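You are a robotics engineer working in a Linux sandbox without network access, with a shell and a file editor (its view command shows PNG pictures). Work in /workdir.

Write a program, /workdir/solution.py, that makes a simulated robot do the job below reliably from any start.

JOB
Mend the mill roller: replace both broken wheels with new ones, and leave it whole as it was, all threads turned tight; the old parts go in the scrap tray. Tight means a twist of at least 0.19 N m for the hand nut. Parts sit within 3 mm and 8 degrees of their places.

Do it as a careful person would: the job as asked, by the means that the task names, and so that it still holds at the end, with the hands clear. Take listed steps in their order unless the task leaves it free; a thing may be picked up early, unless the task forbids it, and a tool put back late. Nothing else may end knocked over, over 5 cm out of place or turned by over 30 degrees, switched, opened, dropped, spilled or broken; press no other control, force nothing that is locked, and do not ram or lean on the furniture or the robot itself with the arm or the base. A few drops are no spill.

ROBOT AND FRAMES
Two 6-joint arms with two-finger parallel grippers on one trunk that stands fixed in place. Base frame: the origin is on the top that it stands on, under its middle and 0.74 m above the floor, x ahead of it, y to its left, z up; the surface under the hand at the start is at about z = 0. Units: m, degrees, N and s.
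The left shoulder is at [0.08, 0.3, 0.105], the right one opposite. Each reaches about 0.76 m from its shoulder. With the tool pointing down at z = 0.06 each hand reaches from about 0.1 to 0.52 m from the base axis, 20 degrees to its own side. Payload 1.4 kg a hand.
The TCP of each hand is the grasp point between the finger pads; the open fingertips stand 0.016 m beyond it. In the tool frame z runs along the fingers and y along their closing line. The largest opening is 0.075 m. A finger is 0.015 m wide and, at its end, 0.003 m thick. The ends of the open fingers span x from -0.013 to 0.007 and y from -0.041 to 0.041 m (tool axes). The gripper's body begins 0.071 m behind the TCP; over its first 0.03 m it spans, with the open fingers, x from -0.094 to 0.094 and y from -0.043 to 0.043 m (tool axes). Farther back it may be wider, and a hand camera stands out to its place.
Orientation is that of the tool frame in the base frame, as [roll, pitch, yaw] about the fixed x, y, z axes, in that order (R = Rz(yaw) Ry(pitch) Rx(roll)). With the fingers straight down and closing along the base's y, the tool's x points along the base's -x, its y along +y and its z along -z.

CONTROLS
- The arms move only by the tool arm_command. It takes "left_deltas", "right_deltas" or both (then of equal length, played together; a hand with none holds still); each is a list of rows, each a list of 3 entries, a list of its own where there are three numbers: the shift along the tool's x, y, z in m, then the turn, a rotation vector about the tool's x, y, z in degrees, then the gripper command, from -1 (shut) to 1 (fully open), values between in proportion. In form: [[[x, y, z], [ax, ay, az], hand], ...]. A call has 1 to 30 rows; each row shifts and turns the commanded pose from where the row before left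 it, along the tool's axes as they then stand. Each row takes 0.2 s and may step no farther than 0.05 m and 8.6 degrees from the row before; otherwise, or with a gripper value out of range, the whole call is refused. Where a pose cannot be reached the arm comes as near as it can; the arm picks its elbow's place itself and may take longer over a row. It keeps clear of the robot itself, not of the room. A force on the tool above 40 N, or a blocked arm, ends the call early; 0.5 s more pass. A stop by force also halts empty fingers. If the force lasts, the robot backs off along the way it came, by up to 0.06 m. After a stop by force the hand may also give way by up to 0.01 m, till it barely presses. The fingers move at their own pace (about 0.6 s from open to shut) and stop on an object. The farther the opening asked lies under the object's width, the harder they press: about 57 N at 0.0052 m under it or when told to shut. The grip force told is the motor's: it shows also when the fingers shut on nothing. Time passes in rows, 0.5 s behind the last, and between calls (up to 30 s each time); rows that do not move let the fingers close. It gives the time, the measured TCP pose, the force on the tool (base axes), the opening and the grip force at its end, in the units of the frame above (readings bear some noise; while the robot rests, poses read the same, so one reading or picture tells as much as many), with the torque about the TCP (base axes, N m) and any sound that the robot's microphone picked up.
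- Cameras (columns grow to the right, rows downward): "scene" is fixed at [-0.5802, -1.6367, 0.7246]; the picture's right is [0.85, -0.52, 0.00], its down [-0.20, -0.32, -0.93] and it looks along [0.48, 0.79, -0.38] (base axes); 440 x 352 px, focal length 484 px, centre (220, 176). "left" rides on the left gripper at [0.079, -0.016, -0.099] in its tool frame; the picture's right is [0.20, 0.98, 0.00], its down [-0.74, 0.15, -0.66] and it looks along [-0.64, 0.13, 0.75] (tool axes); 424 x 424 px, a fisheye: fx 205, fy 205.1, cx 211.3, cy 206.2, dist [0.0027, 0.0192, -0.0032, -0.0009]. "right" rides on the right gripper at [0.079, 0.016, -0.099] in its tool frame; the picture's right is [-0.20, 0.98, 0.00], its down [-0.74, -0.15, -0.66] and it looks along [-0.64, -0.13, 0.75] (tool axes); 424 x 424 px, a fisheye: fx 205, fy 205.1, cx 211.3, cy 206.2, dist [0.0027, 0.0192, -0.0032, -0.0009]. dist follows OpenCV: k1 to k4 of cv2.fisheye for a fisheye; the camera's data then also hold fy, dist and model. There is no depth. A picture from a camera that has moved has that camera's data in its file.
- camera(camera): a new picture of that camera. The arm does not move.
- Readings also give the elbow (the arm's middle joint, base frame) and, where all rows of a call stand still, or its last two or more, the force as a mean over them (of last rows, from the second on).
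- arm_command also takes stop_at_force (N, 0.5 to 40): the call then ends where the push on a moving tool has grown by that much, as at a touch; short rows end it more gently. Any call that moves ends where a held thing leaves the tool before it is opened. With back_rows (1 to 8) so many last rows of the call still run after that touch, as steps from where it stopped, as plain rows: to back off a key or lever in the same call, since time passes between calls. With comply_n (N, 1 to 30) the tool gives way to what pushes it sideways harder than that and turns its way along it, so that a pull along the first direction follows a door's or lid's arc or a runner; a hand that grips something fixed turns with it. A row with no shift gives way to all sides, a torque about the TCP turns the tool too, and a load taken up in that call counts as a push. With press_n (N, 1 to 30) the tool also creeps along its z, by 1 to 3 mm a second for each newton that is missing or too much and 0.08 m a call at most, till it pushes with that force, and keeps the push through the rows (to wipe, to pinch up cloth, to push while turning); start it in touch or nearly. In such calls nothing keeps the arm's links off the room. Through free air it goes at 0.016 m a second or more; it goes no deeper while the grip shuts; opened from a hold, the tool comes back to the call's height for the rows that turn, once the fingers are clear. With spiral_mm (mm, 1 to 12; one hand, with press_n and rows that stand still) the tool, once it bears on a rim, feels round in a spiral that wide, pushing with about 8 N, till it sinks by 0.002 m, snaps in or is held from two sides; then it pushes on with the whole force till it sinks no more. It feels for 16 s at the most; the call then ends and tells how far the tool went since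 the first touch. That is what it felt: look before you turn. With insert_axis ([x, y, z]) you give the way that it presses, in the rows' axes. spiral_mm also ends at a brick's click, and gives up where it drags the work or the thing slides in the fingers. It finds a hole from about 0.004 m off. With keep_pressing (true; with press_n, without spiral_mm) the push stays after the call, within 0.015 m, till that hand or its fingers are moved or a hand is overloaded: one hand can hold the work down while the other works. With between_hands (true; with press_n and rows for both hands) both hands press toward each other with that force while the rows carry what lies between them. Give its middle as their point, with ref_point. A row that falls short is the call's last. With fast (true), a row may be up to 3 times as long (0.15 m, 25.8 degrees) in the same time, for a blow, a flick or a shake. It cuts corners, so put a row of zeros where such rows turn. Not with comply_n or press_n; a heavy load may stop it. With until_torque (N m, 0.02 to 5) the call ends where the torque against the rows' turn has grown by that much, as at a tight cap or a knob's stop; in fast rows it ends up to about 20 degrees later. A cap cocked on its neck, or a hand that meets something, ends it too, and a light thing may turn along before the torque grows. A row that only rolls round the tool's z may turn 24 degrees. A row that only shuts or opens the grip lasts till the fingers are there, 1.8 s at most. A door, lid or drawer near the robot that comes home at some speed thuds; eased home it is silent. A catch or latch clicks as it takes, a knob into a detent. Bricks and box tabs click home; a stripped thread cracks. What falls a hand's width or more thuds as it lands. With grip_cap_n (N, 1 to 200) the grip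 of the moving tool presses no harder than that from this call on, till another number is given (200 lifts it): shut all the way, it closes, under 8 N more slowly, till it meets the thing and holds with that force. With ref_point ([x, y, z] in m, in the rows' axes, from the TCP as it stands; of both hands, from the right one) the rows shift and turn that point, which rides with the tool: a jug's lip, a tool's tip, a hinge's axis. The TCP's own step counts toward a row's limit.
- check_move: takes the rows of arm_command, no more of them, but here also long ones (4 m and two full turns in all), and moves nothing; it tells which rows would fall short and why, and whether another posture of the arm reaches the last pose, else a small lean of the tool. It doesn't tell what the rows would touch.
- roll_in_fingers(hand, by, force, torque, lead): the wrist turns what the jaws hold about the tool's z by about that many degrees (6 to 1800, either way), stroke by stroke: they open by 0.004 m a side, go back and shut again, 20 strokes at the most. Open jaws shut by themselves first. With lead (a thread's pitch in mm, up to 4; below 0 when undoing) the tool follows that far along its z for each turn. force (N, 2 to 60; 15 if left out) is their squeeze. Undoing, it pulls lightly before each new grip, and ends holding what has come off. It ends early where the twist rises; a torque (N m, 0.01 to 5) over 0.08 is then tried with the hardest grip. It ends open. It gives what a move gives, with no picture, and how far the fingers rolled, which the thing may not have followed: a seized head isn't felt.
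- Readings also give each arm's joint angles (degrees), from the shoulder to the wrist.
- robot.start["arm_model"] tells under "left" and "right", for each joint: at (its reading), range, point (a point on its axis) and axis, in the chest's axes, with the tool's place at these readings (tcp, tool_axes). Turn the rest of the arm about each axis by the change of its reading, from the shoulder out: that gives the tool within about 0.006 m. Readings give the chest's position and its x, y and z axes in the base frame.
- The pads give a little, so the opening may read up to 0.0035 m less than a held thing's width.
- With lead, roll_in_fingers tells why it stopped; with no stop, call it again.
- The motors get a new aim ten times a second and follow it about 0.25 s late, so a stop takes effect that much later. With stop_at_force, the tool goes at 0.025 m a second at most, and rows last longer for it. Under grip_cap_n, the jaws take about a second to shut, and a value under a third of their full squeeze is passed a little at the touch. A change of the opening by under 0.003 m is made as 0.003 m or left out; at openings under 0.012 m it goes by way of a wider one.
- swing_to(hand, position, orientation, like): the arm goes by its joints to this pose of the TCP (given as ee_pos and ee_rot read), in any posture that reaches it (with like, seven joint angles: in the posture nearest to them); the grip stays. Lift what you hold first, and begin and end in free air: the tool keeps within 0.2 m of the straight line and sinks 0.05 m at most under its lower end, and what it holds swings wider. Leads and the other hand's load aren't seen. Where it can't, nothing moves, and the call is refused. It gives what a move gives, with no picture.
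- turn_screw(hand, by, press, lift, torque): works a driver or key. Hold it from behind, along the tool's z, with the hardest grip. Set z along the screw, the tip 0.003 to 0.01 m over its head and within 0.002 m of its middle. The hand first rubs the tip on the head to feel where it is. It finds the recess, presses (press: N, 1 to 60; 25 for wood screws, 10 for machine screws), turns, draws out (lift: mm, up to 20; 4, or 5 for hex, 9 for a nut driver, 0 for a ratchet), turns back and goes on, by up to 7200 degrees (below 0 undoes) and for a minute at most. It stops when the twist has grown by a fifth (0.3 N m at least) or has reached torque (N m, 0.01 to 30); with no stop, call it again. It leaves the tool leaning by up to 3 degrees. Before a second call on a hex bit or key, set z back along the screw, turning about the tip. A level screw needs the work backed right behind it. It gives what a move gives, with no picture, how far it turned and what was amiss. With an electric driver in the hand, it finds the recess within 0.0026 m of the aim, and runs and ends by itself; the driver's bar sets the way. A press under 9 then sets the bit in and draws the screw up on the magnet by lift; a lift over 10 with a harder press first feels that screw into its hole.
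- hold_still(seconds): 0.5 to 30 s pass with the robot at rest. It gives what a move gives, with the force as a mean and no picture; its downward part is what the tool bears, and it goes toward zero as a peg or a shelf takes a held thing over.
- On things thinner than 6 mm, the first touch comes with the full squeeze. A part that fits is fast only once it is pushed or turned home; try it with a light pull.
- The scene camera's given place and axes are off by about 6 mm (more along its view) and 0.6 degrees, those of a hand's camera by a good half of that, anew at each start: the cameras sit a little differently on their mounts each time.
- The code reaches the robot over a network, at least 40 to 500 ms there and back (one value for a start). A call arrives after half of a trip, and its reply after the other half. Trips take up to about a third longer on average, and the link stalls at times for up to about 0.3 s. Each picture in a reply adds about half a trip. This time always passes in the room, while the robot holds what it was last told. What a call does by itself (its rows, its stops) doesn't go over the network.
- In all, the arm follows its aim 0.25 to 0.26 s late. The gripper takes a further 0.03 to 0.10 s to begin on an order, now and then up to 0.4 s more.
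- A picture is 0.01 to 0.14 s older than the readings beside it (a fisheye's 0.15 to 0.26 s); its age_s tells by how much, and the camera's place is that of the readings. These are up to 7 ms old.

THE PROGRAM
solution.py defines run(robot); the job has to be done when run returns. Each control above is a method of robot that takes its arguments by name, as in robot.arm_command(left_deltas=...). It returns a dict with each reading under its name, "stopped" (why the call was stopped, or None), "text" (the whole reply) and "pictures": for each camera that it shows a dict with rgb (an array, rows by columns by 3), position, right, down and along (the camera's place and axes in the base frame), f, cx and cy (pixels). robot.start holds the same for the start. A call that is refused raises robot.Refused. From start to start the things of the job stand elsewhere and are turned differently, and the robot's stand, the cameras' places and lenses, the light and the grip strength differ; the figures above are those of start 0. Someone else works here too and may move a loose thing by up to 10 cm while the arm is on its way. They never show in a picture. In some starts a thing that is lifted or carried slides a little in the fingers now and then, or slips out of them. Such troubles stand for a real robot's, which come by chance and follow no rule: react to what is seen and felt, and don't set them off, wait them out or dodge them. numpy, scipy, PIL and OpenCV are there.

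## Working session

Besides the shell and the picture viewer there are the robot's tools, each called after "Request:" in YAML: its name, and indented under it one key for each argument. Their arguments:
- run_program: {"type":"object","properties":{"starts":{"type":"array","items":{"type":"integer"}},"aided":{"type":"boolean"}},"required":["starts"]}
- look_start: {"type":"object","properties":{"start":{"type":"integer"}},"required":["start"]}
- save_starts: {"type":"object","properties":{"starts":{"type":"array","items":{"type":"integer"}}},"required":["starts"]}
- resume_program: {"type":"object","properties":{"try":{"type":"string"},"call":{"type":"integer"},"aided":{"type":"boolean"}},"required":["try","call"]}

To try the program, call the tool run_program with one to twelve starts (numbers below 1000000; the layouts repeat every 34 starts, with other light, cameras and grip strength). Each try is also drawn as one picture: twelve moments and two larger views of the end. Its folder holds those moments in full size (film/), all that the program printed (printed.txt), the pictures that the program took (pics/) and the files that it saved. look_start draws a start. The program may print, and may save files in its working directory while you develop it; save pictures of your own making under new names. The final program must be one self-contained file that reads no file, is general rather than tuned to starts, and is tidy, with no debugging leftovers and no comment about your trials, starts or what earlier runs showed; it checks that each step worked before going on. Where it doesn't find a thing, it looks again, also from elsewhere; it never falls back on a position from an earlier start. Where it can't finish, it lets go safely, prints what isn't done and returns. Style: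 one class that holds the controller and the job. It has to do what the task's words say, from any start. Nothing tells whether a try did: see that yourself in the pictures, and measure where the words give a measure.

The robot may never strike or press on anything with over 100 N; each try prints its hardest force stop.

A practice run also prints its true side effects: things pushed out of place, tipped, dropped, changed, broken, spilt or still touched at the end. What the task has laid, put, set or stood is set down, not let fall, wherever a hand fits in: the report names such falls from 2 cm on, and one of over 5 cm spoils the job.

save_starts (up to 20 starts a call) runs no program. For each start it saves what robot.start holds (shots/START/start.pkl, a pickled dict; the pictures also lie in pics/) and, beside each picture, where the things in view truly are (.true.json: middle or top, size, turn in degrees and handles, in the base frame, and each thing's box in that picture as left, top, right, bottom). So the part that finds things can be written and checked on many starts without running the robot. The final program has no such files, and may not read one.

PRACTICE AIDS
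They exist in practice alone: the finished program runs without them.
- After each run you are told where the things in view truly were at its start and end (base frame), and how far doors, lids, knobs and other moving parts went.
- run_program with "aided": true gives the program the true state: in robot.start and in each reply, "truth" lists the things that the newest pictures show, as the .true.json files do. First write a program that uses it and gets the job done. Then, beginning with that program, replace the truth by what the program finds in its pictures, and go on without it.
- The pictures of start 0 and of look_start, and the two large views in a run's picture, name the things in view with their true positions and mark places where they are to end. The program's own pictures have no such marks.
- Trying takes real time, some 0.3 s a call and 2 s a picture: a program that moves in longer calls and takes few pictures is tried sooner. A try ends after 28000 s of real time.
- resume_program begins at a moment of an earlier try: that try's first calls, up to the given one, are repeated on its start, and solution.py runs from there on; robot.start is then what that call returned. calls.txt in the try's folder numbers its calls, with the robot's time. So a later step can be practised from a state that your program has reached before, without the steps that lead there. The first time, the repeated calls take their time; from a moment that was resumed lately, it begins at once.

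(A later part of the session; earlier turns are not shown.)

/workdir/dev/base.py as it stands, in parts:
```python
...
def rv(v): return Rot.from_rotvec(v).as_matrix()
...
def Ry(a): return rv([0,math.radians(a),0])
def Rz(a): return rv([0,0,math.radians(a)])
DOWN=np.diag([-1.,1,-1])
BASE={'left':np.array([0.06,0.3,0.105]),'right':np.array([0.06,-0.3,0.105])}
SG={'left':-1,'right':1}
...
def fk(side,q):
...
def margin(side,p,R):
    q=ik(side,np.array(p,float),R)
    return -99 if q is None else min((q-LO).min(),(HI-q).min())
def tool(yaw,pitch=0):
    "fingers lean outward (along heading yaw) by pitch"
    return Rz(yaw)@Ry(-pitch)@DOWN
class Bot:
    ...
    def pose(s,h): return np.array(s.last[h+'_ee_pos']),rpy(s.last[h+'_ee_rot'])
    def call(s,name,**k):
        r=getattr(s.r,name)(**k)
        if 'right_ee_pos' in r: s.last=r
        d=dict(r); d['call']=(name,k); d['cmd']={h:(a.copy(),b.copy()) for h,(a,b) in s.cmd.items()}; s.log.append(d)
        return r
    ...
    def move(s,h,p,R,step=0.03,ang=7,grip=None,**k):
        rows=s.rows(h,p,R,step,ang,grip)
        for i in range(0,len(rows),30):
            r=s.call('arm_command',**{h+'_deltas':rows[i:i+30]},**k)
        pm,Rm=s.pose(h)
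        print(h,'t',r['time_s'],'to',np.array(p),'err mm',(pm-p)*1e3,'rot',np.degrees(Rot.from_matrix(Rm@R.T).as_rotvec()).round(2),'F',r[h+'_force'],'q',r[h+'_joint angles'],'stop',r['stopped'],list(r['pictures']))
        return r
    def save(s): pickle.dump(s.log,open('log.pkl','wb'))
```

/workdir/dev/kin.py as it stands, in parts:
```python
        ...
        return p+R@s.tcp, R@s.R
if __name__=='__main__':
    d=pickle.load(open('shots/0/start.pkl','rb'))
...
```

Request:
run_program:
  starts: [0]
  aided: true

```text
start 0: the program ran to its end; ended at 24 s after 30 calls; force stops 0; side effects: none; picture: runs/005_start0/film.png
truly, at the start (base frame, m): crusher wheel middle [0.225, -0.2, 0.034], turned -90.0 degrees; crusher wheel middle [0.225, -0.2, 0.061], turned -90.0 degrees; crusher wheel middle [0.328, -0.011, 0.009], turned 100.0 degrees; crusher wheel middle [0.242, -0.338, 0.009], turned 6.0 degrees; broken wheel middle [0.225, -0.2, 0.088], turned -90.0 degrees; broken wheel middle [0.225, -0.2, 0.115], turned -90.0 degrees; apple mill hopper middle [0.5, 0.24, 0.072], turned -82.0 degrees; leaflet middle [0.425, -0.56, 0.133], turned -101.0 degrees; scrap tray middle [0.19, -0.5, 0.015], turned -90.0 degrees
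truly, at the end (base frame, m): crusher wheel middle [0.225, -0.2, 0.034], turned -90.0 degrees; spacer middle [0.225, -0.2, 0.048], turned -90.0 degrees; crusher wheel middle [0.225, -0.2, 0.061], turned -90.0 degrees; spacer middle [0.225, -0.2, 0.075], turned -90.0 degrees; crusher wheel middle [0.328, -0.011, 0.009], turned 100.0 degrees; spacer middle [0.225, -0.2, 0.101], turned -90.0 degrees; crusher wheel middle [0.242, -0.338, 0.009], turned 6.0 degrees; spacer middle [0.225, -0.2, 0.128], turned -90.0 degrees; drive gear middle [0.225, -0.2, 0.141], turned -90.0 degrees; hand nut middle [0.223, -0.2, 0.163], turned -90.0 degrees; broken wheel middle [0.225, -0.2, 0.088], turned -90.0 degrees; broken wheel middle [0.225, -0.2, 0.115], turned -90.0 degrees; scrap top [0.19, -0.5, 0.004], turned -90.0 degrees; scrap tray middle [0.19, -0.5, 0.015], turned -90.0 degrees; leaflet middle [0.425, -0.56, 0.133], turned -101.0 degrees
right t 1.4 to [ 0.4  -0.22  0.24] err mm [ 1.4 -0.2 -1.5] rot [0.38 0.1  0.14] F [-2.4, -1.6, -3.8] q [13.6, 15.1, 0.0, 60.4, 85.0, 94.2, 12.8] stop None []
right t 3.4 to [ 0.25 -0.2   0.28] err mm [ 1.2  0.3 -0.5] rot [ 0.18 -0.13 -0.15] F [1.2, -1.1, 2.3] q [26.7, -18.9, 0.0, 84.9, 84.0, 87.9, -3.5] stop None []
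right t 4.5 to [ 0.225 -0.2    0.24 ] err mm [ 0.8  0.3 -0.2] rot [ 0.23 -0.56  0.17] F [1.2, 0.4, 2.7] q [31.2, -19.4, 0.0, 93.1, 85.7, 90.1, 0.0] stop None []
right t 5.7 to [ 0.225 -0.2    0.205] err mm [-0.7 -0.7 -0.1] rot [-0.03 -0.14  0.08] F [0.6, 0.6, 0.9] q [31.2, -15.6, 0.0, 98.5, 85.0, 90.1, 0.2] stop None []
right t 7.1 to [ 0.225 -0.2    0.27 ] err mm [-1.2  0.7 -2.2] rot [-0.26  0.43  0.2 ] F [0.4, -1.5, -2.1] q [31.7, -24.3, 0.0, 90.7, 84.0, 90.2, 0.4] stop None []
right t 9.5 to [ 0.26 -0.3   0.24] err mm [ 0.   0.3 -0.5] rot [ 0.04 -0.44  0.17] F [-0.5, 0.3, 0.0] q [1.6, -17.6, 0.0, 92.0, 86.5, 97.1, 20.3] stop None []
right t 11.3 to [ 0.24  -0.338  0.1  ] err mm [-0.6 -0.3  0.5] rot [-0.43 -0.11 -0.27] F [0.7, 0.6, 1.2] q [-11.8, -19.5, 0.0, 125.3, 63.9, 90.4, 0.5] stop None []
right t 12.6 to [ 0.24  -0.338  0.04 ] err mm [-0.9  0.3  0.5] rot [-0.02 -0.1   0.1 ] F [-0.2, -0.5, 1.9] q [-11.9, -6.5, 0.0, 130.4, 56.1, 90.0, 0.0] stop None []
right t 14.2 to [ 0.24  -0.338  0.15 ] err mm [ 0.3  0.6 -1.5] rot [-0.04 -0.2   0.1 ] F [-3.1, 0.2, -1.5] q [-11.8, -9.6, 0.0, 108.0, 81.4, 90.0, 0.1] stop None []
right t 16.2 to [ 0.2  -0.45  0.15] err mm [-0.9  1.   0.2] rot [-0.19  0.23  0.4 ] F [-2.3, 2.0, -2.4] q [-47.2, -5.1, 0.0, 103.7, 81.3, 90.3, 2.4] stop None []
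left t 18.2 to [0.25 0.2  0.22] err mm [ 0.4 -1.8 -0.8] rot [-0.29  0.05  0.1 ] F [-0.4, -1.1, -2.2] q [27.8, -16.7, 0.0, 96.6, 80.0, 89.0, -1.9] stop None []
left t 20.4 to [0.2 0.  0.2] err mm [ 0.4  1.5 -0.1] rot [0.31 0.01 0.23] F [-0.7, 3.6, -3.1] q [64.6, 6.3, 0.0, 80.5, 73.5, 88.4, -4.8] stop None []
left t 21.7 to [ 0.2  -0.08  0.2 ] err mm [0.7 0.5 1. ] rot [-0.1  -0.02  0.4 ] F [-1.8, 5.9, -2.8] q [69.3, 24.9, 0.0, 56.2, 79.1, 86.5, -9.7] stop None []
left t 22.9 to [ 0.21 -0.13  0.17] err mm [1.3 0.9 1.1] rot [ 0.27 -0.39  0.15] F [-0.3, 3.7, -2.1] q [69.7, 24.3, 0.0, 66.6, 59.6, 85.4, -9.0] stop None []
left t 24.3 to [ 0.21 -0.13  0.1 ] err mm [ 0.7  1.  -0.8] rot [ 0.42 -0.08  0.03] F [1.2, -4.5, 1.0] q [68.9, 15.2, 0.0, 99.3, 26.4, 83.1, -8.6] stop None []
```

```bash
cd /workdir; cat > dev/mont.py <<'E'
import sys,pickle,numpy as np,cv2
def load(run):
    import glob
    return pickle.load(open(glob.glob(f'/workdir/runs/{run}*/log.pkl')[0],'rb'))
def shots(log):
    return [(i,d,k,d['pictures'][k]) for i,d in enumerate(log) if i>0 for k in d.get('pictures',{})]
def montage(ims,cols,fn,scale=1):
    ims=[cv2.resize(np.ascontiguousarray(i),None,fx=scale,fy=scale,interpolation=cv2.INTER_CUBIC) if scale!=1 else i for i in ims]
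    h=max(i.shape[0] for i in ims);w=max(i.shape[1] for i in ims); rows=(len(ims)+cols-1)//cols
    W=np.zeros((rows*h,cols*w,3),np.uint8)
    for n,i in enumerate(ims): W[n//cols*h:n//cols*h+i.shape[0],n%cols*w:n%cols*w+i.shape[1]]=i
    cv2.imwrite(fn,W[:,:,::-1])
if __name__=='__main__':
    S=shots(load(sys.argv[1])); ims=[]
    for n,(i,d,k,p) in enumerate(S):
        im=np.array(p['rgb']).copy(); cv2.putText(im,f'{n}',(2,16),0,0.6,(255,255,0),2); ims.append(im)
    if len(sys.argv)>2: ims=[ims[int(a)] for a in sys.argv[2].split(',')]
    montage(ims,int(sys.argv[3]) if len(sys.argv)>3 else 4,'/workdir/pics/a.png',float(sys.argv[4]) if len(sys.argv)>4 else 1)
E
python3 dev/mont.py 005
```

```text
(no output)
```

View /workdir/pics/a.png

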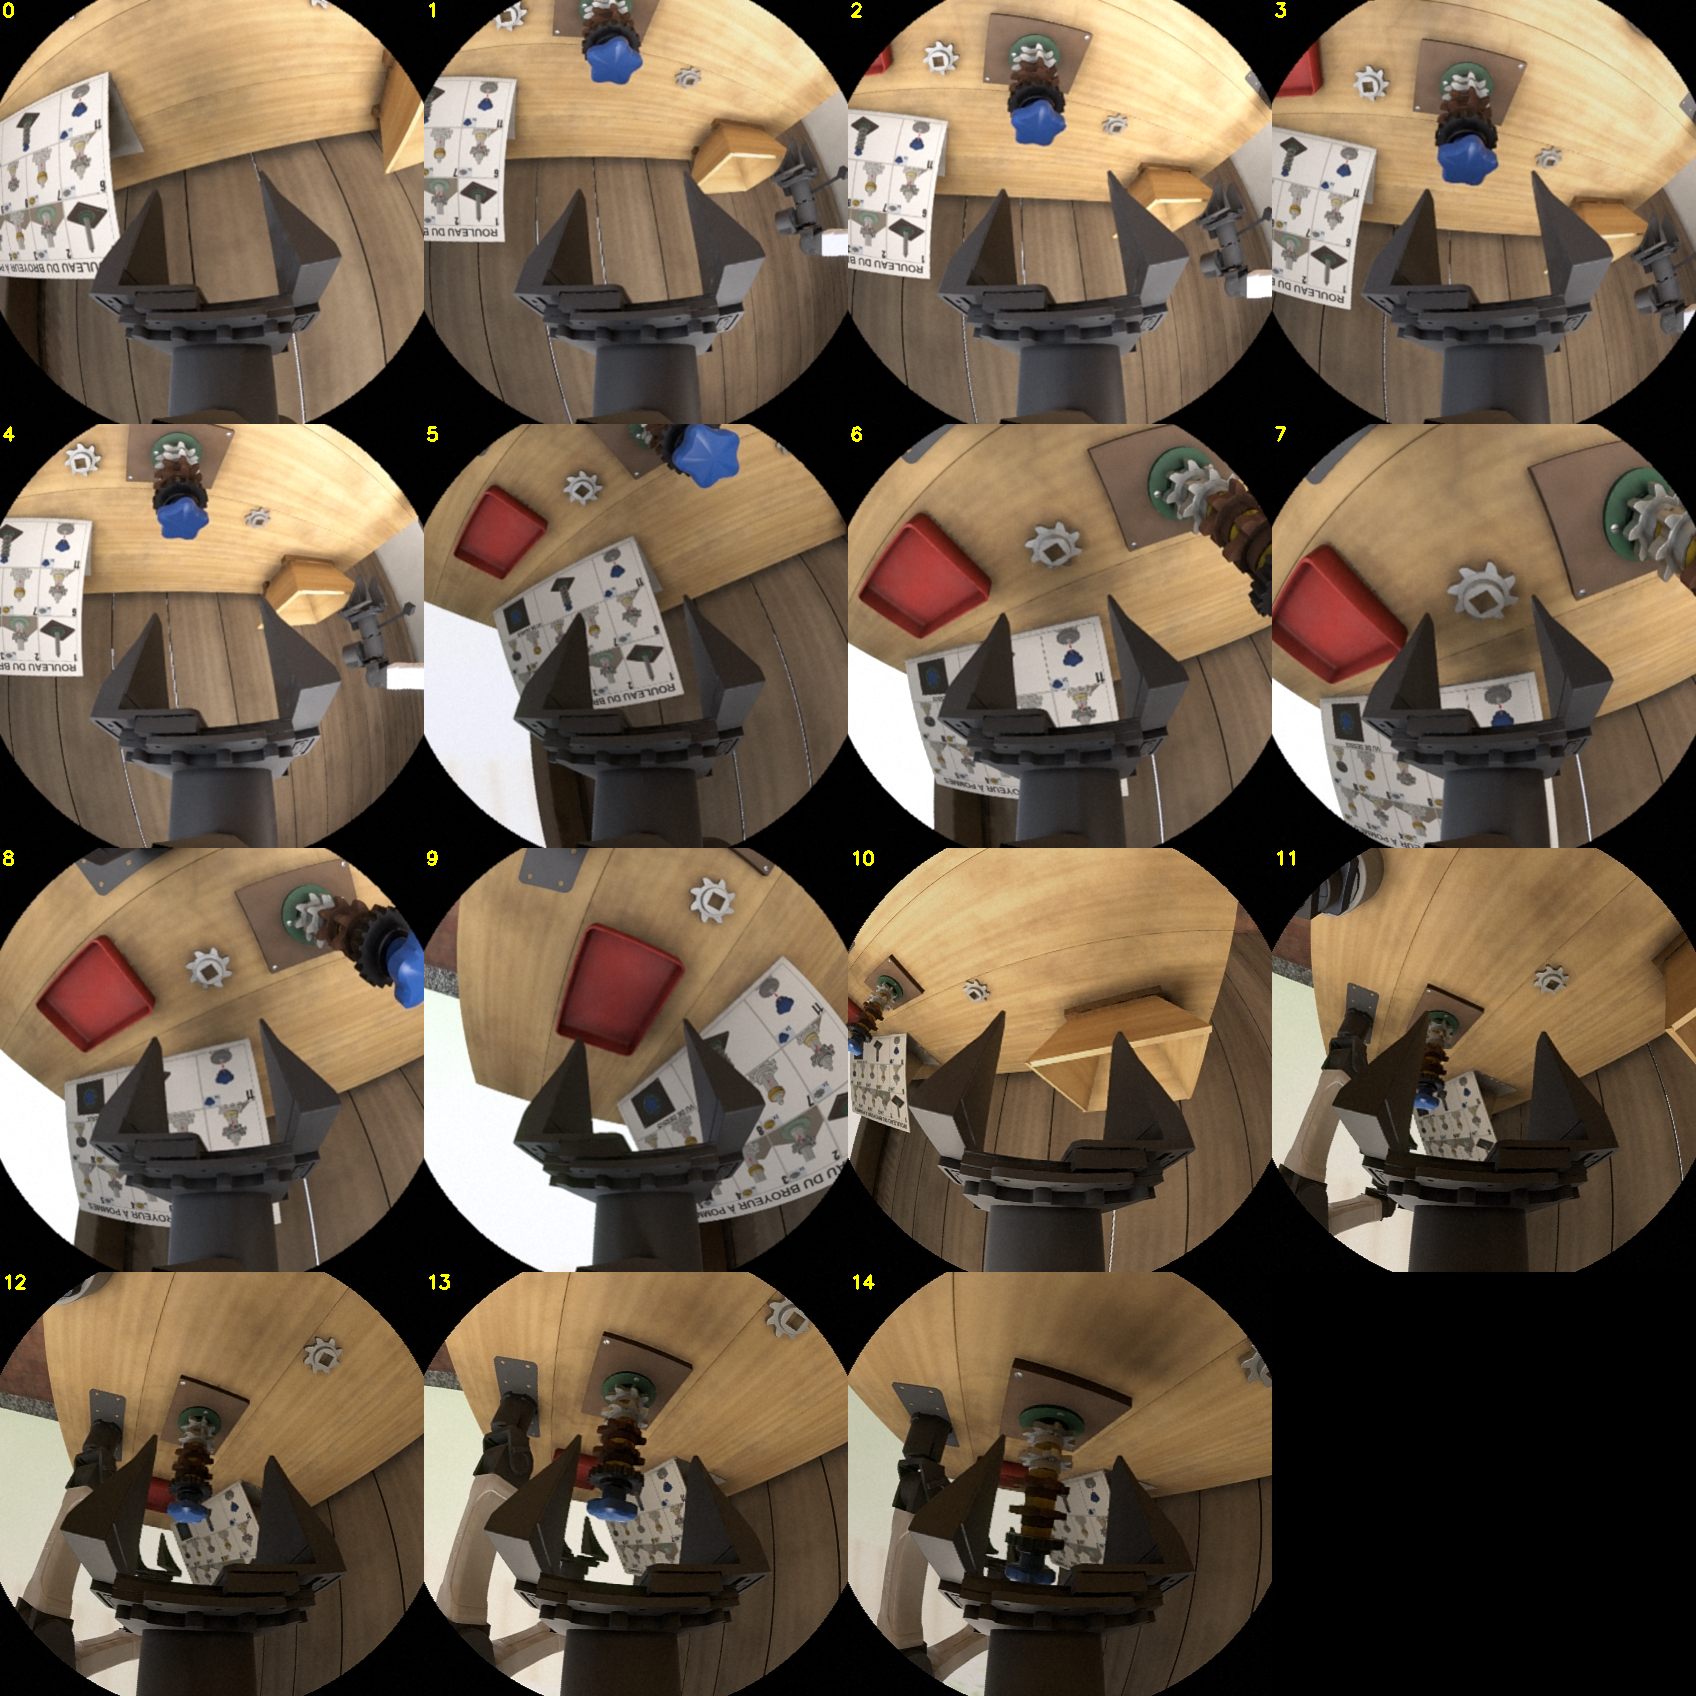

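```bash
cd /workdir; cat > dev/vis.py <<'E'
import numpy as np, cv2
from mont import *
def camR(p): return np.stack([p['right'],p['down'],p['along']],1)
def proj(p,X,pose=None):
    c,R=pose if pose is not None else (p['position'],camR(p))
    Y=(np.asarray(X,float)-c)@R
    r=np.hypot(Y[...,0],Y[...,1])+1e-12; t=np.arctan2(r,Y[...,2]); k=p['dist']; t2=t*t
    td=t*(1+t2*(k[0]+t2*(k[1]+t2*(k[2]+t2*k[3]))))
    return np.stack([p['cx']+p['f']*td*Y[...,0]/r,p['cy']+p['fy']*td*Y[...,1]/r],-1)
def ortho(p,c,half,res,pose=None):
    n=int(2*half/res); a=(np.arange(n)-n/2+0.5)*res
    X=np.stack([c[0]+a[None,:]+0*a[:,None],c[1]-a[:,None]+0*a[None,:],np.full((n,n),c[2])],-1)
    uv=proj(p,X,pose).astype(np.float32)
    return cv2.remap(np.ascontiguousarray(p['rgb']),uv[...,0],uv[...,1],cv2.INTER_CUBIC)
def virt(p,target,half,n=500,pose=None,up=(0,0,1)):
    c=p['position'] if pose is None else pose[0]
    z=np.array(target)-c; z/=np.linalg.norm(z); x=np.cross(z,up); x/=np.linalg.norm(x); y=np.cross(z,x)
    a=(np.arange(n)-n/2+0.5)*2*half/n
    X=np.array(target)+a[None,:,None]*x+a[:,None,None]*y
    uv=proj(p,X,pose).astype(np.float32)
    return cv2.remap(np.ascontiguousarray(p['rgb']),uv[...,0],uv[...,1],cv2.INTER_CUBIC)
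def gam(im,g=0.6): return (255*(im/255.)**g).astype(np.uint8)
E
cd dev; python3 -c "
from vis import *
S=shots(load('005'))
ims=[ortho(S[7][3],[0.242,-0.338,0.012],0.05,0.0002),ortho(S[6][3],[0.242,-0.338,0.012],0.05,0.0002),ortho(S[5][3],[0.225,-0.2,0.172],0.05,0.0002),
gam(virt(S[14][3],[0.225,-0.2,0.13],0.06)),gam(virt(S[14][3],[0.225,-0.2,0.05],0.06)),gam(virt(S[8][3],[0.225,-0.2,0.12],0.06))]
montage(ims,3,'../pics/a.png')
"
```

```text
(no output)
```

View /workdir/pics/a.png

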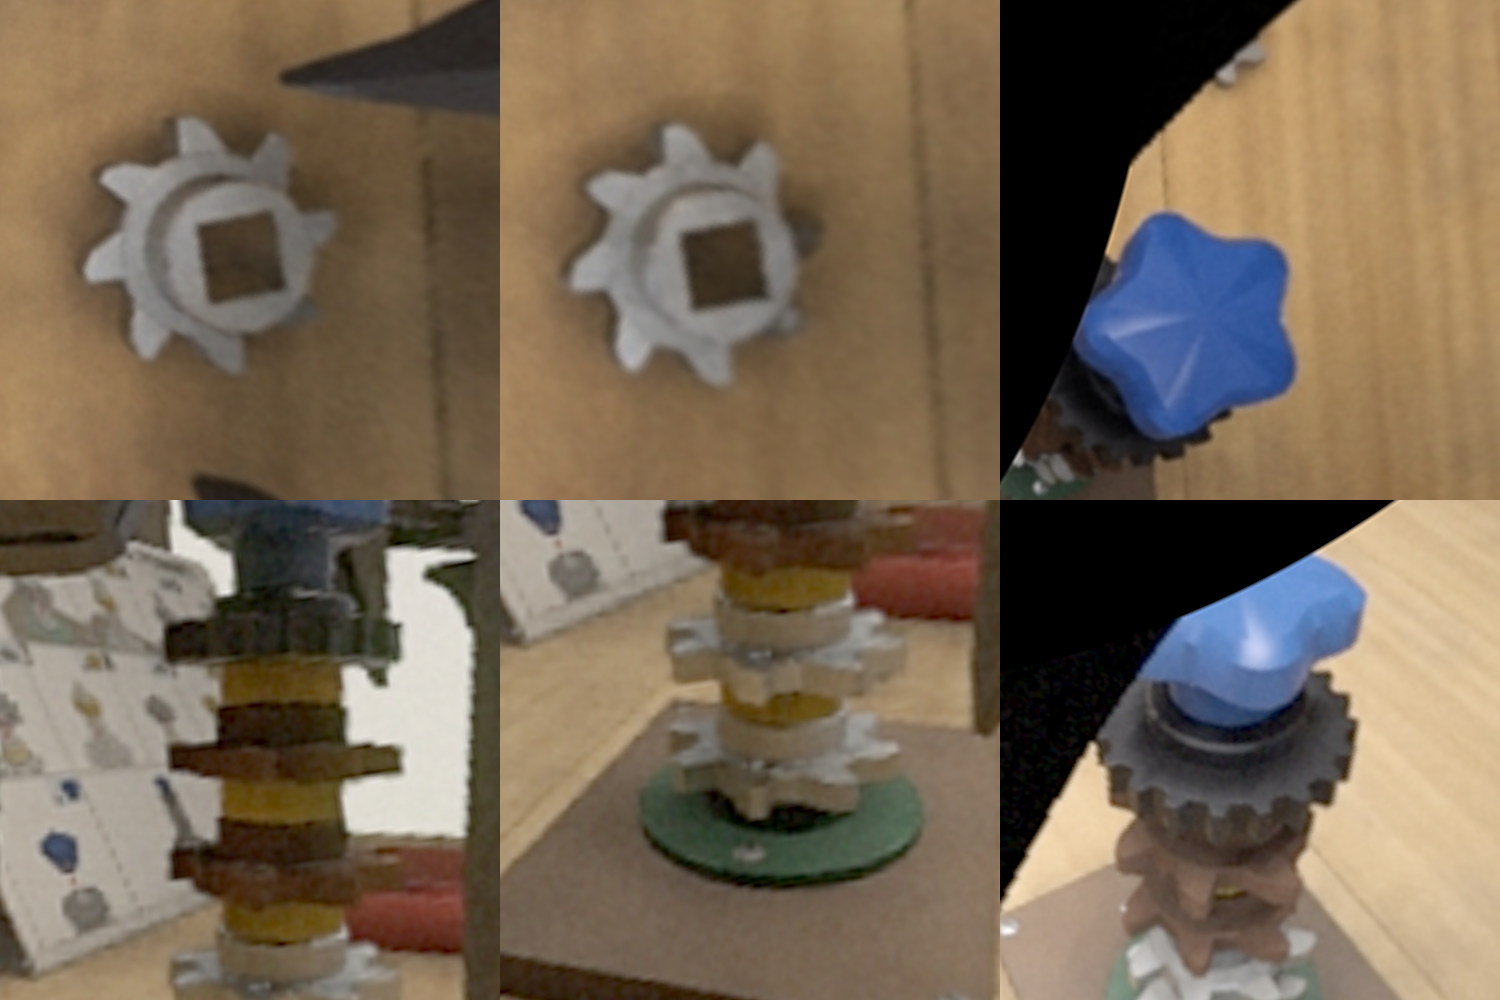

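```bash
cd /workdir/dev; python3 -c "
from vis import *
S=shots(load('005'))
ims=[ortho(S[i][3],[0.225,-0.2,0.012],0.125,0.0005) for i in (2,3,8,12,13,14)]
for im in ims:
    for k in range(0,500,100): 
        cv2.line(im,(k+50,245),(k+50,255),(255,0,255));cv2.line(im,(245,k+50),(255,k+50),(255,0,255))
montage(ims,3,'../pics/a.png')
"
```

```text
(no output)
```

View /workdir/pics/a.png

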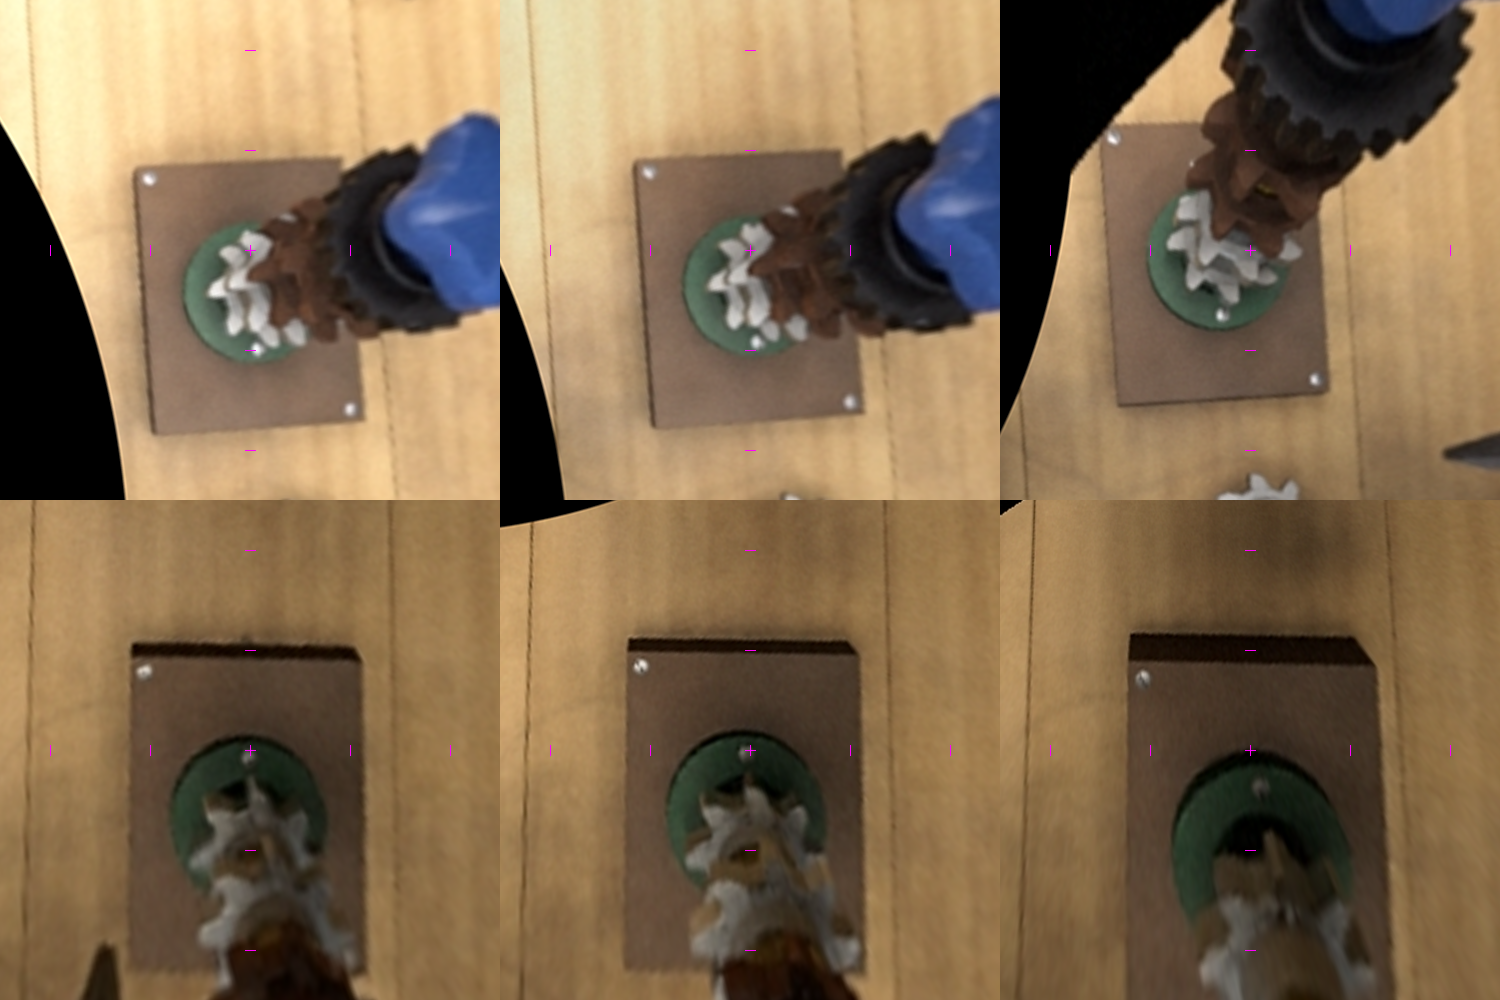

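```bash
cd /workdir/dev; cat > ba0.py <<'E'
from vis import *
from base import *
from scipy.optimize import least_squares
S=shots(load('005'))
# rough hand-picked pixels from the montage (col,row in the tile)
def t(n,x,y): return (x-424*(n%4), y-424*(n//4))
P={
1:dict(nut=(613,63),w1=(688,77),w2=(511,17),s2=(557,31)),
2:dict(nut=(1038,127),w1=(1115,125),w2=(940,60),s1=(1089,37),s2=(988,78)),
3:dict(nut=(1468,166),w1=(1549,158),w2=(1371,85),s1=(1522,66),s2=(1418,106)),
4:dict(nut=(183,521),w1=(258,518),w2=(83,461),s1=(229,434),s2=(131,476)),
5:dict(nut=(708,456),w2=(583,489),s2=(637,471)),
6:dict(w2=(1055,550),s2=(1133,545)),
7:dict(w2=(1483,600),s2=(1580,593)),
8:dict(w2=(208,971),s2=(275,967),s1=(344,864)),
9:dict(w2=(712,902),s2=(766,868)),
12:dict(nut=(188,1516),w1=(324,1357),s1=(184,1384)),
13:dict(nut=(612,1514),w1=(790,1322),s1=(606,1342)),
}
W=dict(nut=[0.225,-0.2,0.177],w1=[0.328,-0.011,0.017],w2=[0.242,-0.338,0.017],s1=[0.225-0.048,-0.2+0.063,0.013],s2=[0.225+0.048,-0.2-0.063,0.013])
def pose(n,x,mode):
    i,d,h,p=S[n]; q=np.array(d[h+'_joint angles']); q=np.delete(q,2)
    p0,R0=fk(h,q); c=R0.T@(p['position']-p0); Rc=R0.T@camR(p)
    if mode=='joint': p1,R1=fk(h,q+x[:6])
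    elif mode=='tool': p1,R1=p0+R0@x[:3]*1e-3,R0@rv(np.radians(x[3:6]))
    elif mode=='both':
        p1,R1=fk(h,q+x[6:]); p1,R1=p1+R1@x[:3]*1e-3,R1@rv(np.radians(x[3:6]))
    return p1+R1@c,R1@Rc
for ns in ([1,2,3,4,5,6,7,8,9],[12,13]):
  for mode,k in (('joint',6),('tool',6),('both',12)):
    def res(x):
        r=[]
        for n in ns:
            for a,uv in P[n].items(): r+=list(proj(S[n][3],W[a],pose(n,x,mode))-t(n,*uv))
        return np.r_[r,x*0.1]
    s=least_squares(res,np.zeros(k)); print(ns,mode,s.x.round(2),'rms',np.sqrt(np.mean(s.fun[:-k]**2)).round(2),'from',np.sqrt(np.mean(res(np.zeros(k))[:-k]**2)).round(1))
E
python3 ba0.py
```

```text
Traceback (most recent call last):
  File "/workdir/dev/ba0.py", line 36, in <module>
    s=least_squares(res,np.zeros(k)); print(ns,mode,s.x.round(2),'rms',np.sqrt(np.mean(s.fun[:-k]**2)).round(2),'from',np.sqrt(np.mean(res(np.zeros(k))[:-k]**2)).round(1))
  File "/workdir/dev/ba0.py", line 34, in res
    for a,uv in P[n].items(): r+=list(proj(S[n][3],W[a],pose(n,x,mode))-t(n,*uv))
                                                        ~~~~^^^^^^^^^^
  File "/workdir/dev/ba0.py", line 22, in pose
    i,d,h,p=S[n]; q=np.array(d[h+'_joint angles']); q=np.delete(q,2)
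                             ~^^^^^^^^^^^^^^^^^^^
KeyError: 'right_joint angles'
```

```bash
cd /workdir/dev; python3 - <<'E'
import re
s=open('mont.py').read()
s=s.replace("""    return [(i,d,k,d['pictures'][k]) for i,d in enumerate(log) if i>0 for k in d.get('pictures',{})]""","""    out=[]
    for i,d in enumerate(log):
        if 'right_ee_pos' in d: last=d
        if i>0:
            for k in d.get('pictures',{}): out.append((i,{**last,**d},k,d['pictures'][k]))
    return out""")
open('mont.py','w').write(s)
E
python3 ba0.py
```

```text
[1, 2, 3, 4, 5, 6, 7, 8, 9] joint [ 2.57 -2.73  0.54 -1.21  1.48  6.35] rms 3.04 from 11.4
[1, 2, 3, 4, 5, 6, 7, 8, 9] tool [-0.34  7.99 -8.77  0.03 -3.38  4.27] rms 3.24 from 11.4
[1, 2, 3, 4, 5, 6, 7, 8, 9] both [-18.54  -2.58 -24.63  -0.54   2.73   5.25   5.01  -8.94  10.36  -7.38   2.79   3.27] rms 2.37 from 11.4
[12, 13] joint [-1.18  0.71 -0.17  2.15 -0.1  -1.5 ] rms 0.96 from 10.5
[12, 13] tool [10.05  8.48  1.77  0.32  2.97  0.31] rms 1.2 from 10.5
[12, 13] both [-3.9  -1.25 -3.47 -2.04  3.1   1.34 -2.15 -0.28  2.63 -0.86 -2.43 -0.37] rms 0.72 from 10.5
```

```bash
cd /workdir; cat > dev/e2.py <<'E'
def run(robot):
    b=Bot(robot)
    T=robot.start['truth']; T=T['things'] if isinstance(T,dict) else T
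    st=[t for t in T if t['name']=='broken wheel'][0]; S=np.array(st['centre'])*[1,1,0]
    h='right' if S[1]<0 else 'left'; sg=SG[h]
    B=BASE[h]*[1,1,0]; az=math.degrees(math.atan2(*(S-B)[1::-1])); r0=np.linalg.norm(S-B)
    def at(daz,r,z): return B+Rz(az+daz)@[r,0,0]+[0,0,z]
    def mv(p,R,look=True):
        if margin(h,p,R)<0: print('unreachable',p); return
        rows=b.rows(h,p,R)
        b.call('arm_command',**{h+'_deltas':rows})
        if look: b.call('hold_still',seconds=0.5); b.call('camera',camera=h)
    def lean(a,p,yaw): return Rz(a)@Ry(-p)@Rz(yaw)@DOWN
    try:
        p,R=b.pose(h)
        mv(p+[0,0,0.11],tool(0,22),False)
        mv(at(0,r0,0.25),lean(az,24,0))
        for dz,pi,yaw,dr,da in [(0.215,15,0,0,0),(0.215,15,0,-0.03,0),(0.215,15,0,0,0),(0.215,15,0,0.03,0),(0.215,15,0,0,0),(0.215,15,0,0,10),(0.215,15,0,0,0),(0.215,15,0,0,-10),(0.215,15,0,0,0),
                          (0.215,17,40,0,0),(0.215,20,80,0,0),(0.215,15,0,0,0),(0.215,17,-40,0,0),(0.215,20,-80,0,0),(0.215,15,0,0,0),(0.25,35,0,-0.05,0),(0.23,25,0,-0.08,0),(0.23,25,0,-0.08,25),(0.23,25,0,-0.08,-25),(0.23,25,0,0,0)]:
            mv(at(da,r0+dr,dz),lean(az+da,pi,yaw))
        for side in (1,-1):
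            mv(at(side*40,r0,0.23),lean(az+side*40,20,0),False)
            for z,pi,yaw,dr in [(0.16,0,-30,0),(0.10,0,-30,0),(0.06,15,-30,0),(0.06,0,-60,0.03),(0.10,15,-30,-0.03)]:
                mv(at(side*40,r0+dr,z),lean(az+side*40,pi,side*yaw))
            mv(at(side*40,r0,0.23),lean(az+side*40,20,0),False)
            mv(at(0,r0,0.24),lean(az,22,0),False)
    finally:
        b.save()
E
cat dev/base.py dev/e2.py > solution.py
```

```text
(no output)
```

Request:
run_program:
  starts: [1,6,9,17]
  aided: true

```text
start 1: the program ran to its end; ended at 107 s after 91 calls; force stops 0; side effects: none; picture: runs/006_start1/film.png
truly, at the start (base frame, m): crusher wheel middle [0.225, -0.2, 0.034], turned -90.0 degrees; crusher wheel middle [0.225, -0.2, 0.061], turned -90.0 degrees; crusher wheel middle [0.165, -0.046, 0.009], turned 174.0 degrees; crusher wheel middle [0.301, -0.008, 0.009], turned 81.0 degrees; drive gear middle [0.225, -0.2, 0.141], turned -90.0 degrees; hand nut middle [0.223, -0.2, 0.163], turned -90.0 degrees; broken wheel middle [0.225, -0.2, 0.088], turned -90.0 degrees; broken wheel middle [0.225, -0.2, 0.115], turned -90.0 degrees; apple mill hopper middle [0.5, 0.24, 0.072], turned -82.0 degrees; leaflet middle [0.406, -0.566, 0.133], turned -86.0 degrees; scrap tray middle [0.19, -0.5, 0.015], turned -90.0 degrees
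truly, at the end (base frame, m): crusher wheel middle [0.225, -0.2, 0.034], turned -90.0 degrees; crusher wheel middle [0.225, -0.2, 0.061], turned -90.0 degrees; crusher wheel middle [0.165, -0.046, 0.009], turned 174.0 degrees; crusher wheel middle [0.301, -0.008, 0.009], turned 81.0 degrees; drive gear middle [0.225, -0.2, 0.141], turned -90.0 degrees; hand nut middle [0.223, -0.2, 0.163], turned -90.0 degrees; broken wheel middle [0.225, -0.2, 0.088], turned -90.0 degrees; broken wheel middle [0.225, -0.2, 0.115], turned -90.0 degrees; apple mill hopper middle [0.5, 0.24, 0.072], turned -82.0 degrees; scrap tray middle [0.19, -0.5, 0.015], turned -90.0 degrees; leaflet middle [0.406, -0.566, 0.133], turned -86.0 degrees
unreachable [ 0.1566 -0.2415  0.23  ]
unreachable [ 0.1228 -0.2061  0.23  ]
unreachable [ 0.1723 -0.2878  0.23  ]

start 6: the program ran to its end; ended at 87 s after 91 calls; force stops 0; side effects: none; picture: runs/006_start6/film.png
truly, at the start (base frame, m): crusher wheel middle [0.225, -0.2, 0.034], turned -90.0 degrees; crusher wheel middle [0.225, -0.2, 0.061], turned -90.0 degrees; crusher wheel middle [0.31, 0.032, 0.009], turned 36.0 degrees; crusher wheel middle [0.209, -0.031, 0.009], turned 178.0 degrees; drive gear middle [0.225, -0.2, 0.141], turned -90.0 degrees; hand nut middle [0.223, -0.2, 0.163], turned -90.0 degrees; broken wheel middle [0.225, -0.2, 0.088], turned -90.0 degrees; broken wheel middle [0.225, -0.2, 0.115], turned -90.0 degrees; scrap top [0.19, -0.5, 0.004], turned -90.0 degrees; apple mill hopper middle [0.5, 0.24, 0.072], turned -82.0 degrees; leaflet middle [0.451, -0.502, 0.133], turned -111.0 degrees; scrap tray middle [0.19, -0.5, 0.015], turned -90.0 degrees
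truly, at the end (base frame, m): crusher wheel middle [0.225, -0.2, 0.034], turned -90.0 degrees; crusher wheel middle [0.225, -0.2, 0.061], turned -90.0 degrees; crusher wheel middle [0.31, 0.032, 0.009], turned 36.0 degrees; crusher wheel middle [0.209, -0.031, 0.009], turned 178.0 degrees; drive gear middle [0.225, -0.2, 0.141], turned -90.0 degrees; hand nut middle [0.223, -0.2, 0.163], turned -90.0 degrees; broken wheel middle [0.225, -0.2, 0.088], turned -90.0 degrees; broken wheel middle [0.225, -0.2, 0.115], turned -90.0 degrees; scrap top [0.19, -0.5, 0.004], turned -90.0 degrees; apple mill hopper middle [0.5, 0.24, 0.072], turned -82.0 degrees; scrap tray middle [0.19, -0.5, 0.015], turned -90.0 degrees; leaflet middle [0.451, -0.502, 0.133], turned -111.0 degrees
unreachable [ 0.1566 -0.2415  0.23  ]
unreachable [ 0.1228 -0.2061  0.23  ]
unreachable [ 0.1723 -0.2878  0.23  ]

start 9: the program ran to its end; ended at 112 s after 91 calls; force stops 0; side effects: none; picture: runs/006_start9/film.png
truly, at the start (base frame, m): crusher wheel middle [0.225, -0.2, 0.034], turned -90.0 degrees; crusher wheel middle [0.225, -0.2, 0.061], turned -90.0 degrees; crusher wheel middle [0.118, -0.147, 0.009], turned 56.0 degrees; crusher wheel middle [0.184, 0.027, 0.009], turned 29.0 degrees; drive gear middle [0.225, -0.2, 0.141], turned -90.0 degrees; hand nut middle [0.223, -0.2, 0.163], turned -86.0 degrees; broken wheel middle [0.225, -0.2, 0.088], turned -90.0 degrees; broken wheel middle [0.225, -0.2, 0.115], turned -90.0 degrees; scrap top [0.19, -0.5, 0.004], turned -90.0 degrees; apple mill hopper middle [0.5, 0.24, 0.072], turned -82.0 degrees; leaflet middle [0.49, -0.498, 0.133], turned -91.0 degrees; scrap tray middle [0.19, -0.5, 0.015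], turned -90.0 degrees
truly, at the end (base frame, m): crusher wheel middle [0.225, -0.2, 0.034], turned -90.0 degrees; crusher wheel middle [0.225, -0.2, 0.061], turned -90.0 degrees; crusher wheel middle [0.118, -0.147, 0.009], turned 56.0 degrees; crusher wheel middle [0.184, 0.027, 0.009], turned 29.0 degrees; drive gear middle [0.225, -0.2, 0.141], turned -90.0 degrees; hand nut middle [0.223, -0.2, 0.163], turned -86.0 degrees; broken wheel middle [0.225, -0.2, 0.088], turned -90.0 degrees; broken wheel middle [0.225, -0.2, 0.115], turned -90.0 degrees; apple mill hopper middle [0.5, 0.24, 0.072], turned -82.0 degrees; scrap tray middle [0.19, -0.5, 0.015], turned -90.0 degrees; leaflet middle [0.49, -0.498, 0.133], turned -91.0 degrees
unreachable [ 0.1566 -0.2415  0.23  ]
unreachable [ 0.1228 -0.2061  0.23  ]
unreachable [ 0.1723 -0.2878  0.23  ]

start 17: the program ran to its end; ended at 94 s after 91 calls; force stops 0; side effects: none; picture: runs/006_start17/film.png
truly, at the start (base frame, m): crusher wheel middle [0.194, 0.159, 0.034], turned 45.0 degrees; spacer middle [0.194, 0.159, 0.048], turned 45.0 degrees; crusher wheel middle [0.194, 0.159, 0.061], turned 45.0 degrees; spacer middle [0.194, 0.159, 0.075], turned 45.0 degrees; crusher wheel middle [0.169, -0.071, 0.009], turned -46.0 degrees; spacer middle [0.194, 0.159, 0.101], turned 45.0 degrees; crusher wheel middle [0.277, 0.035, 0.009], turned 134.0 degrees; spacer middle [0.194, 0.159, 0.128], turned 45.0 degrees; drive gear middle [0.194, 0.159, 0.141], turned 45.0 degrees; hand nut middle [0.196, 0.158, 0.163], turned 45.0 degrees; broken wheel middle [0.194, 0.159, 0.088], turned 45.0 degrees; broken wheel middle [0.194, 0.159, 0.115], turned 45.0 degrees; scrap top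 [0.431, 0.346, 0.004], turned 45.0 degrees; scrap tray middle [0.431, 0.346, 0.015], turned 45.0 degrees; leaflet middle [0.247, 0.558, 0.133], turned 29.0 degrees
truly, at the end (base frame, m): crusher wheel middle [0.194, 0.159, 0.034], turned 45.0 degrees; spacer middle [0.194, 0.159, 0.048], turned 45.0 degrees; crusher wheel middle [0.194, 0.159, 0.061], turned 45.0 degrees; spacer middle [0.194, 0.159, 0.075], turned 45.0 degrees; crusher wheel middle [0.169, -0.071, 0.009], turned -46.0 degrees; spacer middle [0.194, 0.159, 0.101], turned 45.0 degrees; crusher wheel middle [0.277, 0.035, 0.009], turned 134.0 degrees; spacer middle [0.194, 0.159, 0.128], turned 45.0 degrees; drive gear middle [0.194, 0.159, 0.141], turned 45.0 degrees; hand nut middle [0.196, 0.158, 0.163], turned 45.0 degrees; broken wheel middle [0.194, 0.159, 0.088], turned 45.0 degrees; broken wheel middle [0.194, 0.159, 0.115], turned 45.0 degrees; scrap top [0.431, 0.346, 0.004], turned 45.0 degrees; scrap tray middle [0.431, 0.346, 0.015], turned 45.0 degrees; leaflet middle [0.247, 0.558, 0.133], turned 29.0 degrees
unreachable [0.1389 0.217  0.23  ]
unreachable [0.1666 0.2581 0.23  ]
unreachable [0.0964 0.1914 0.23  ]
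```

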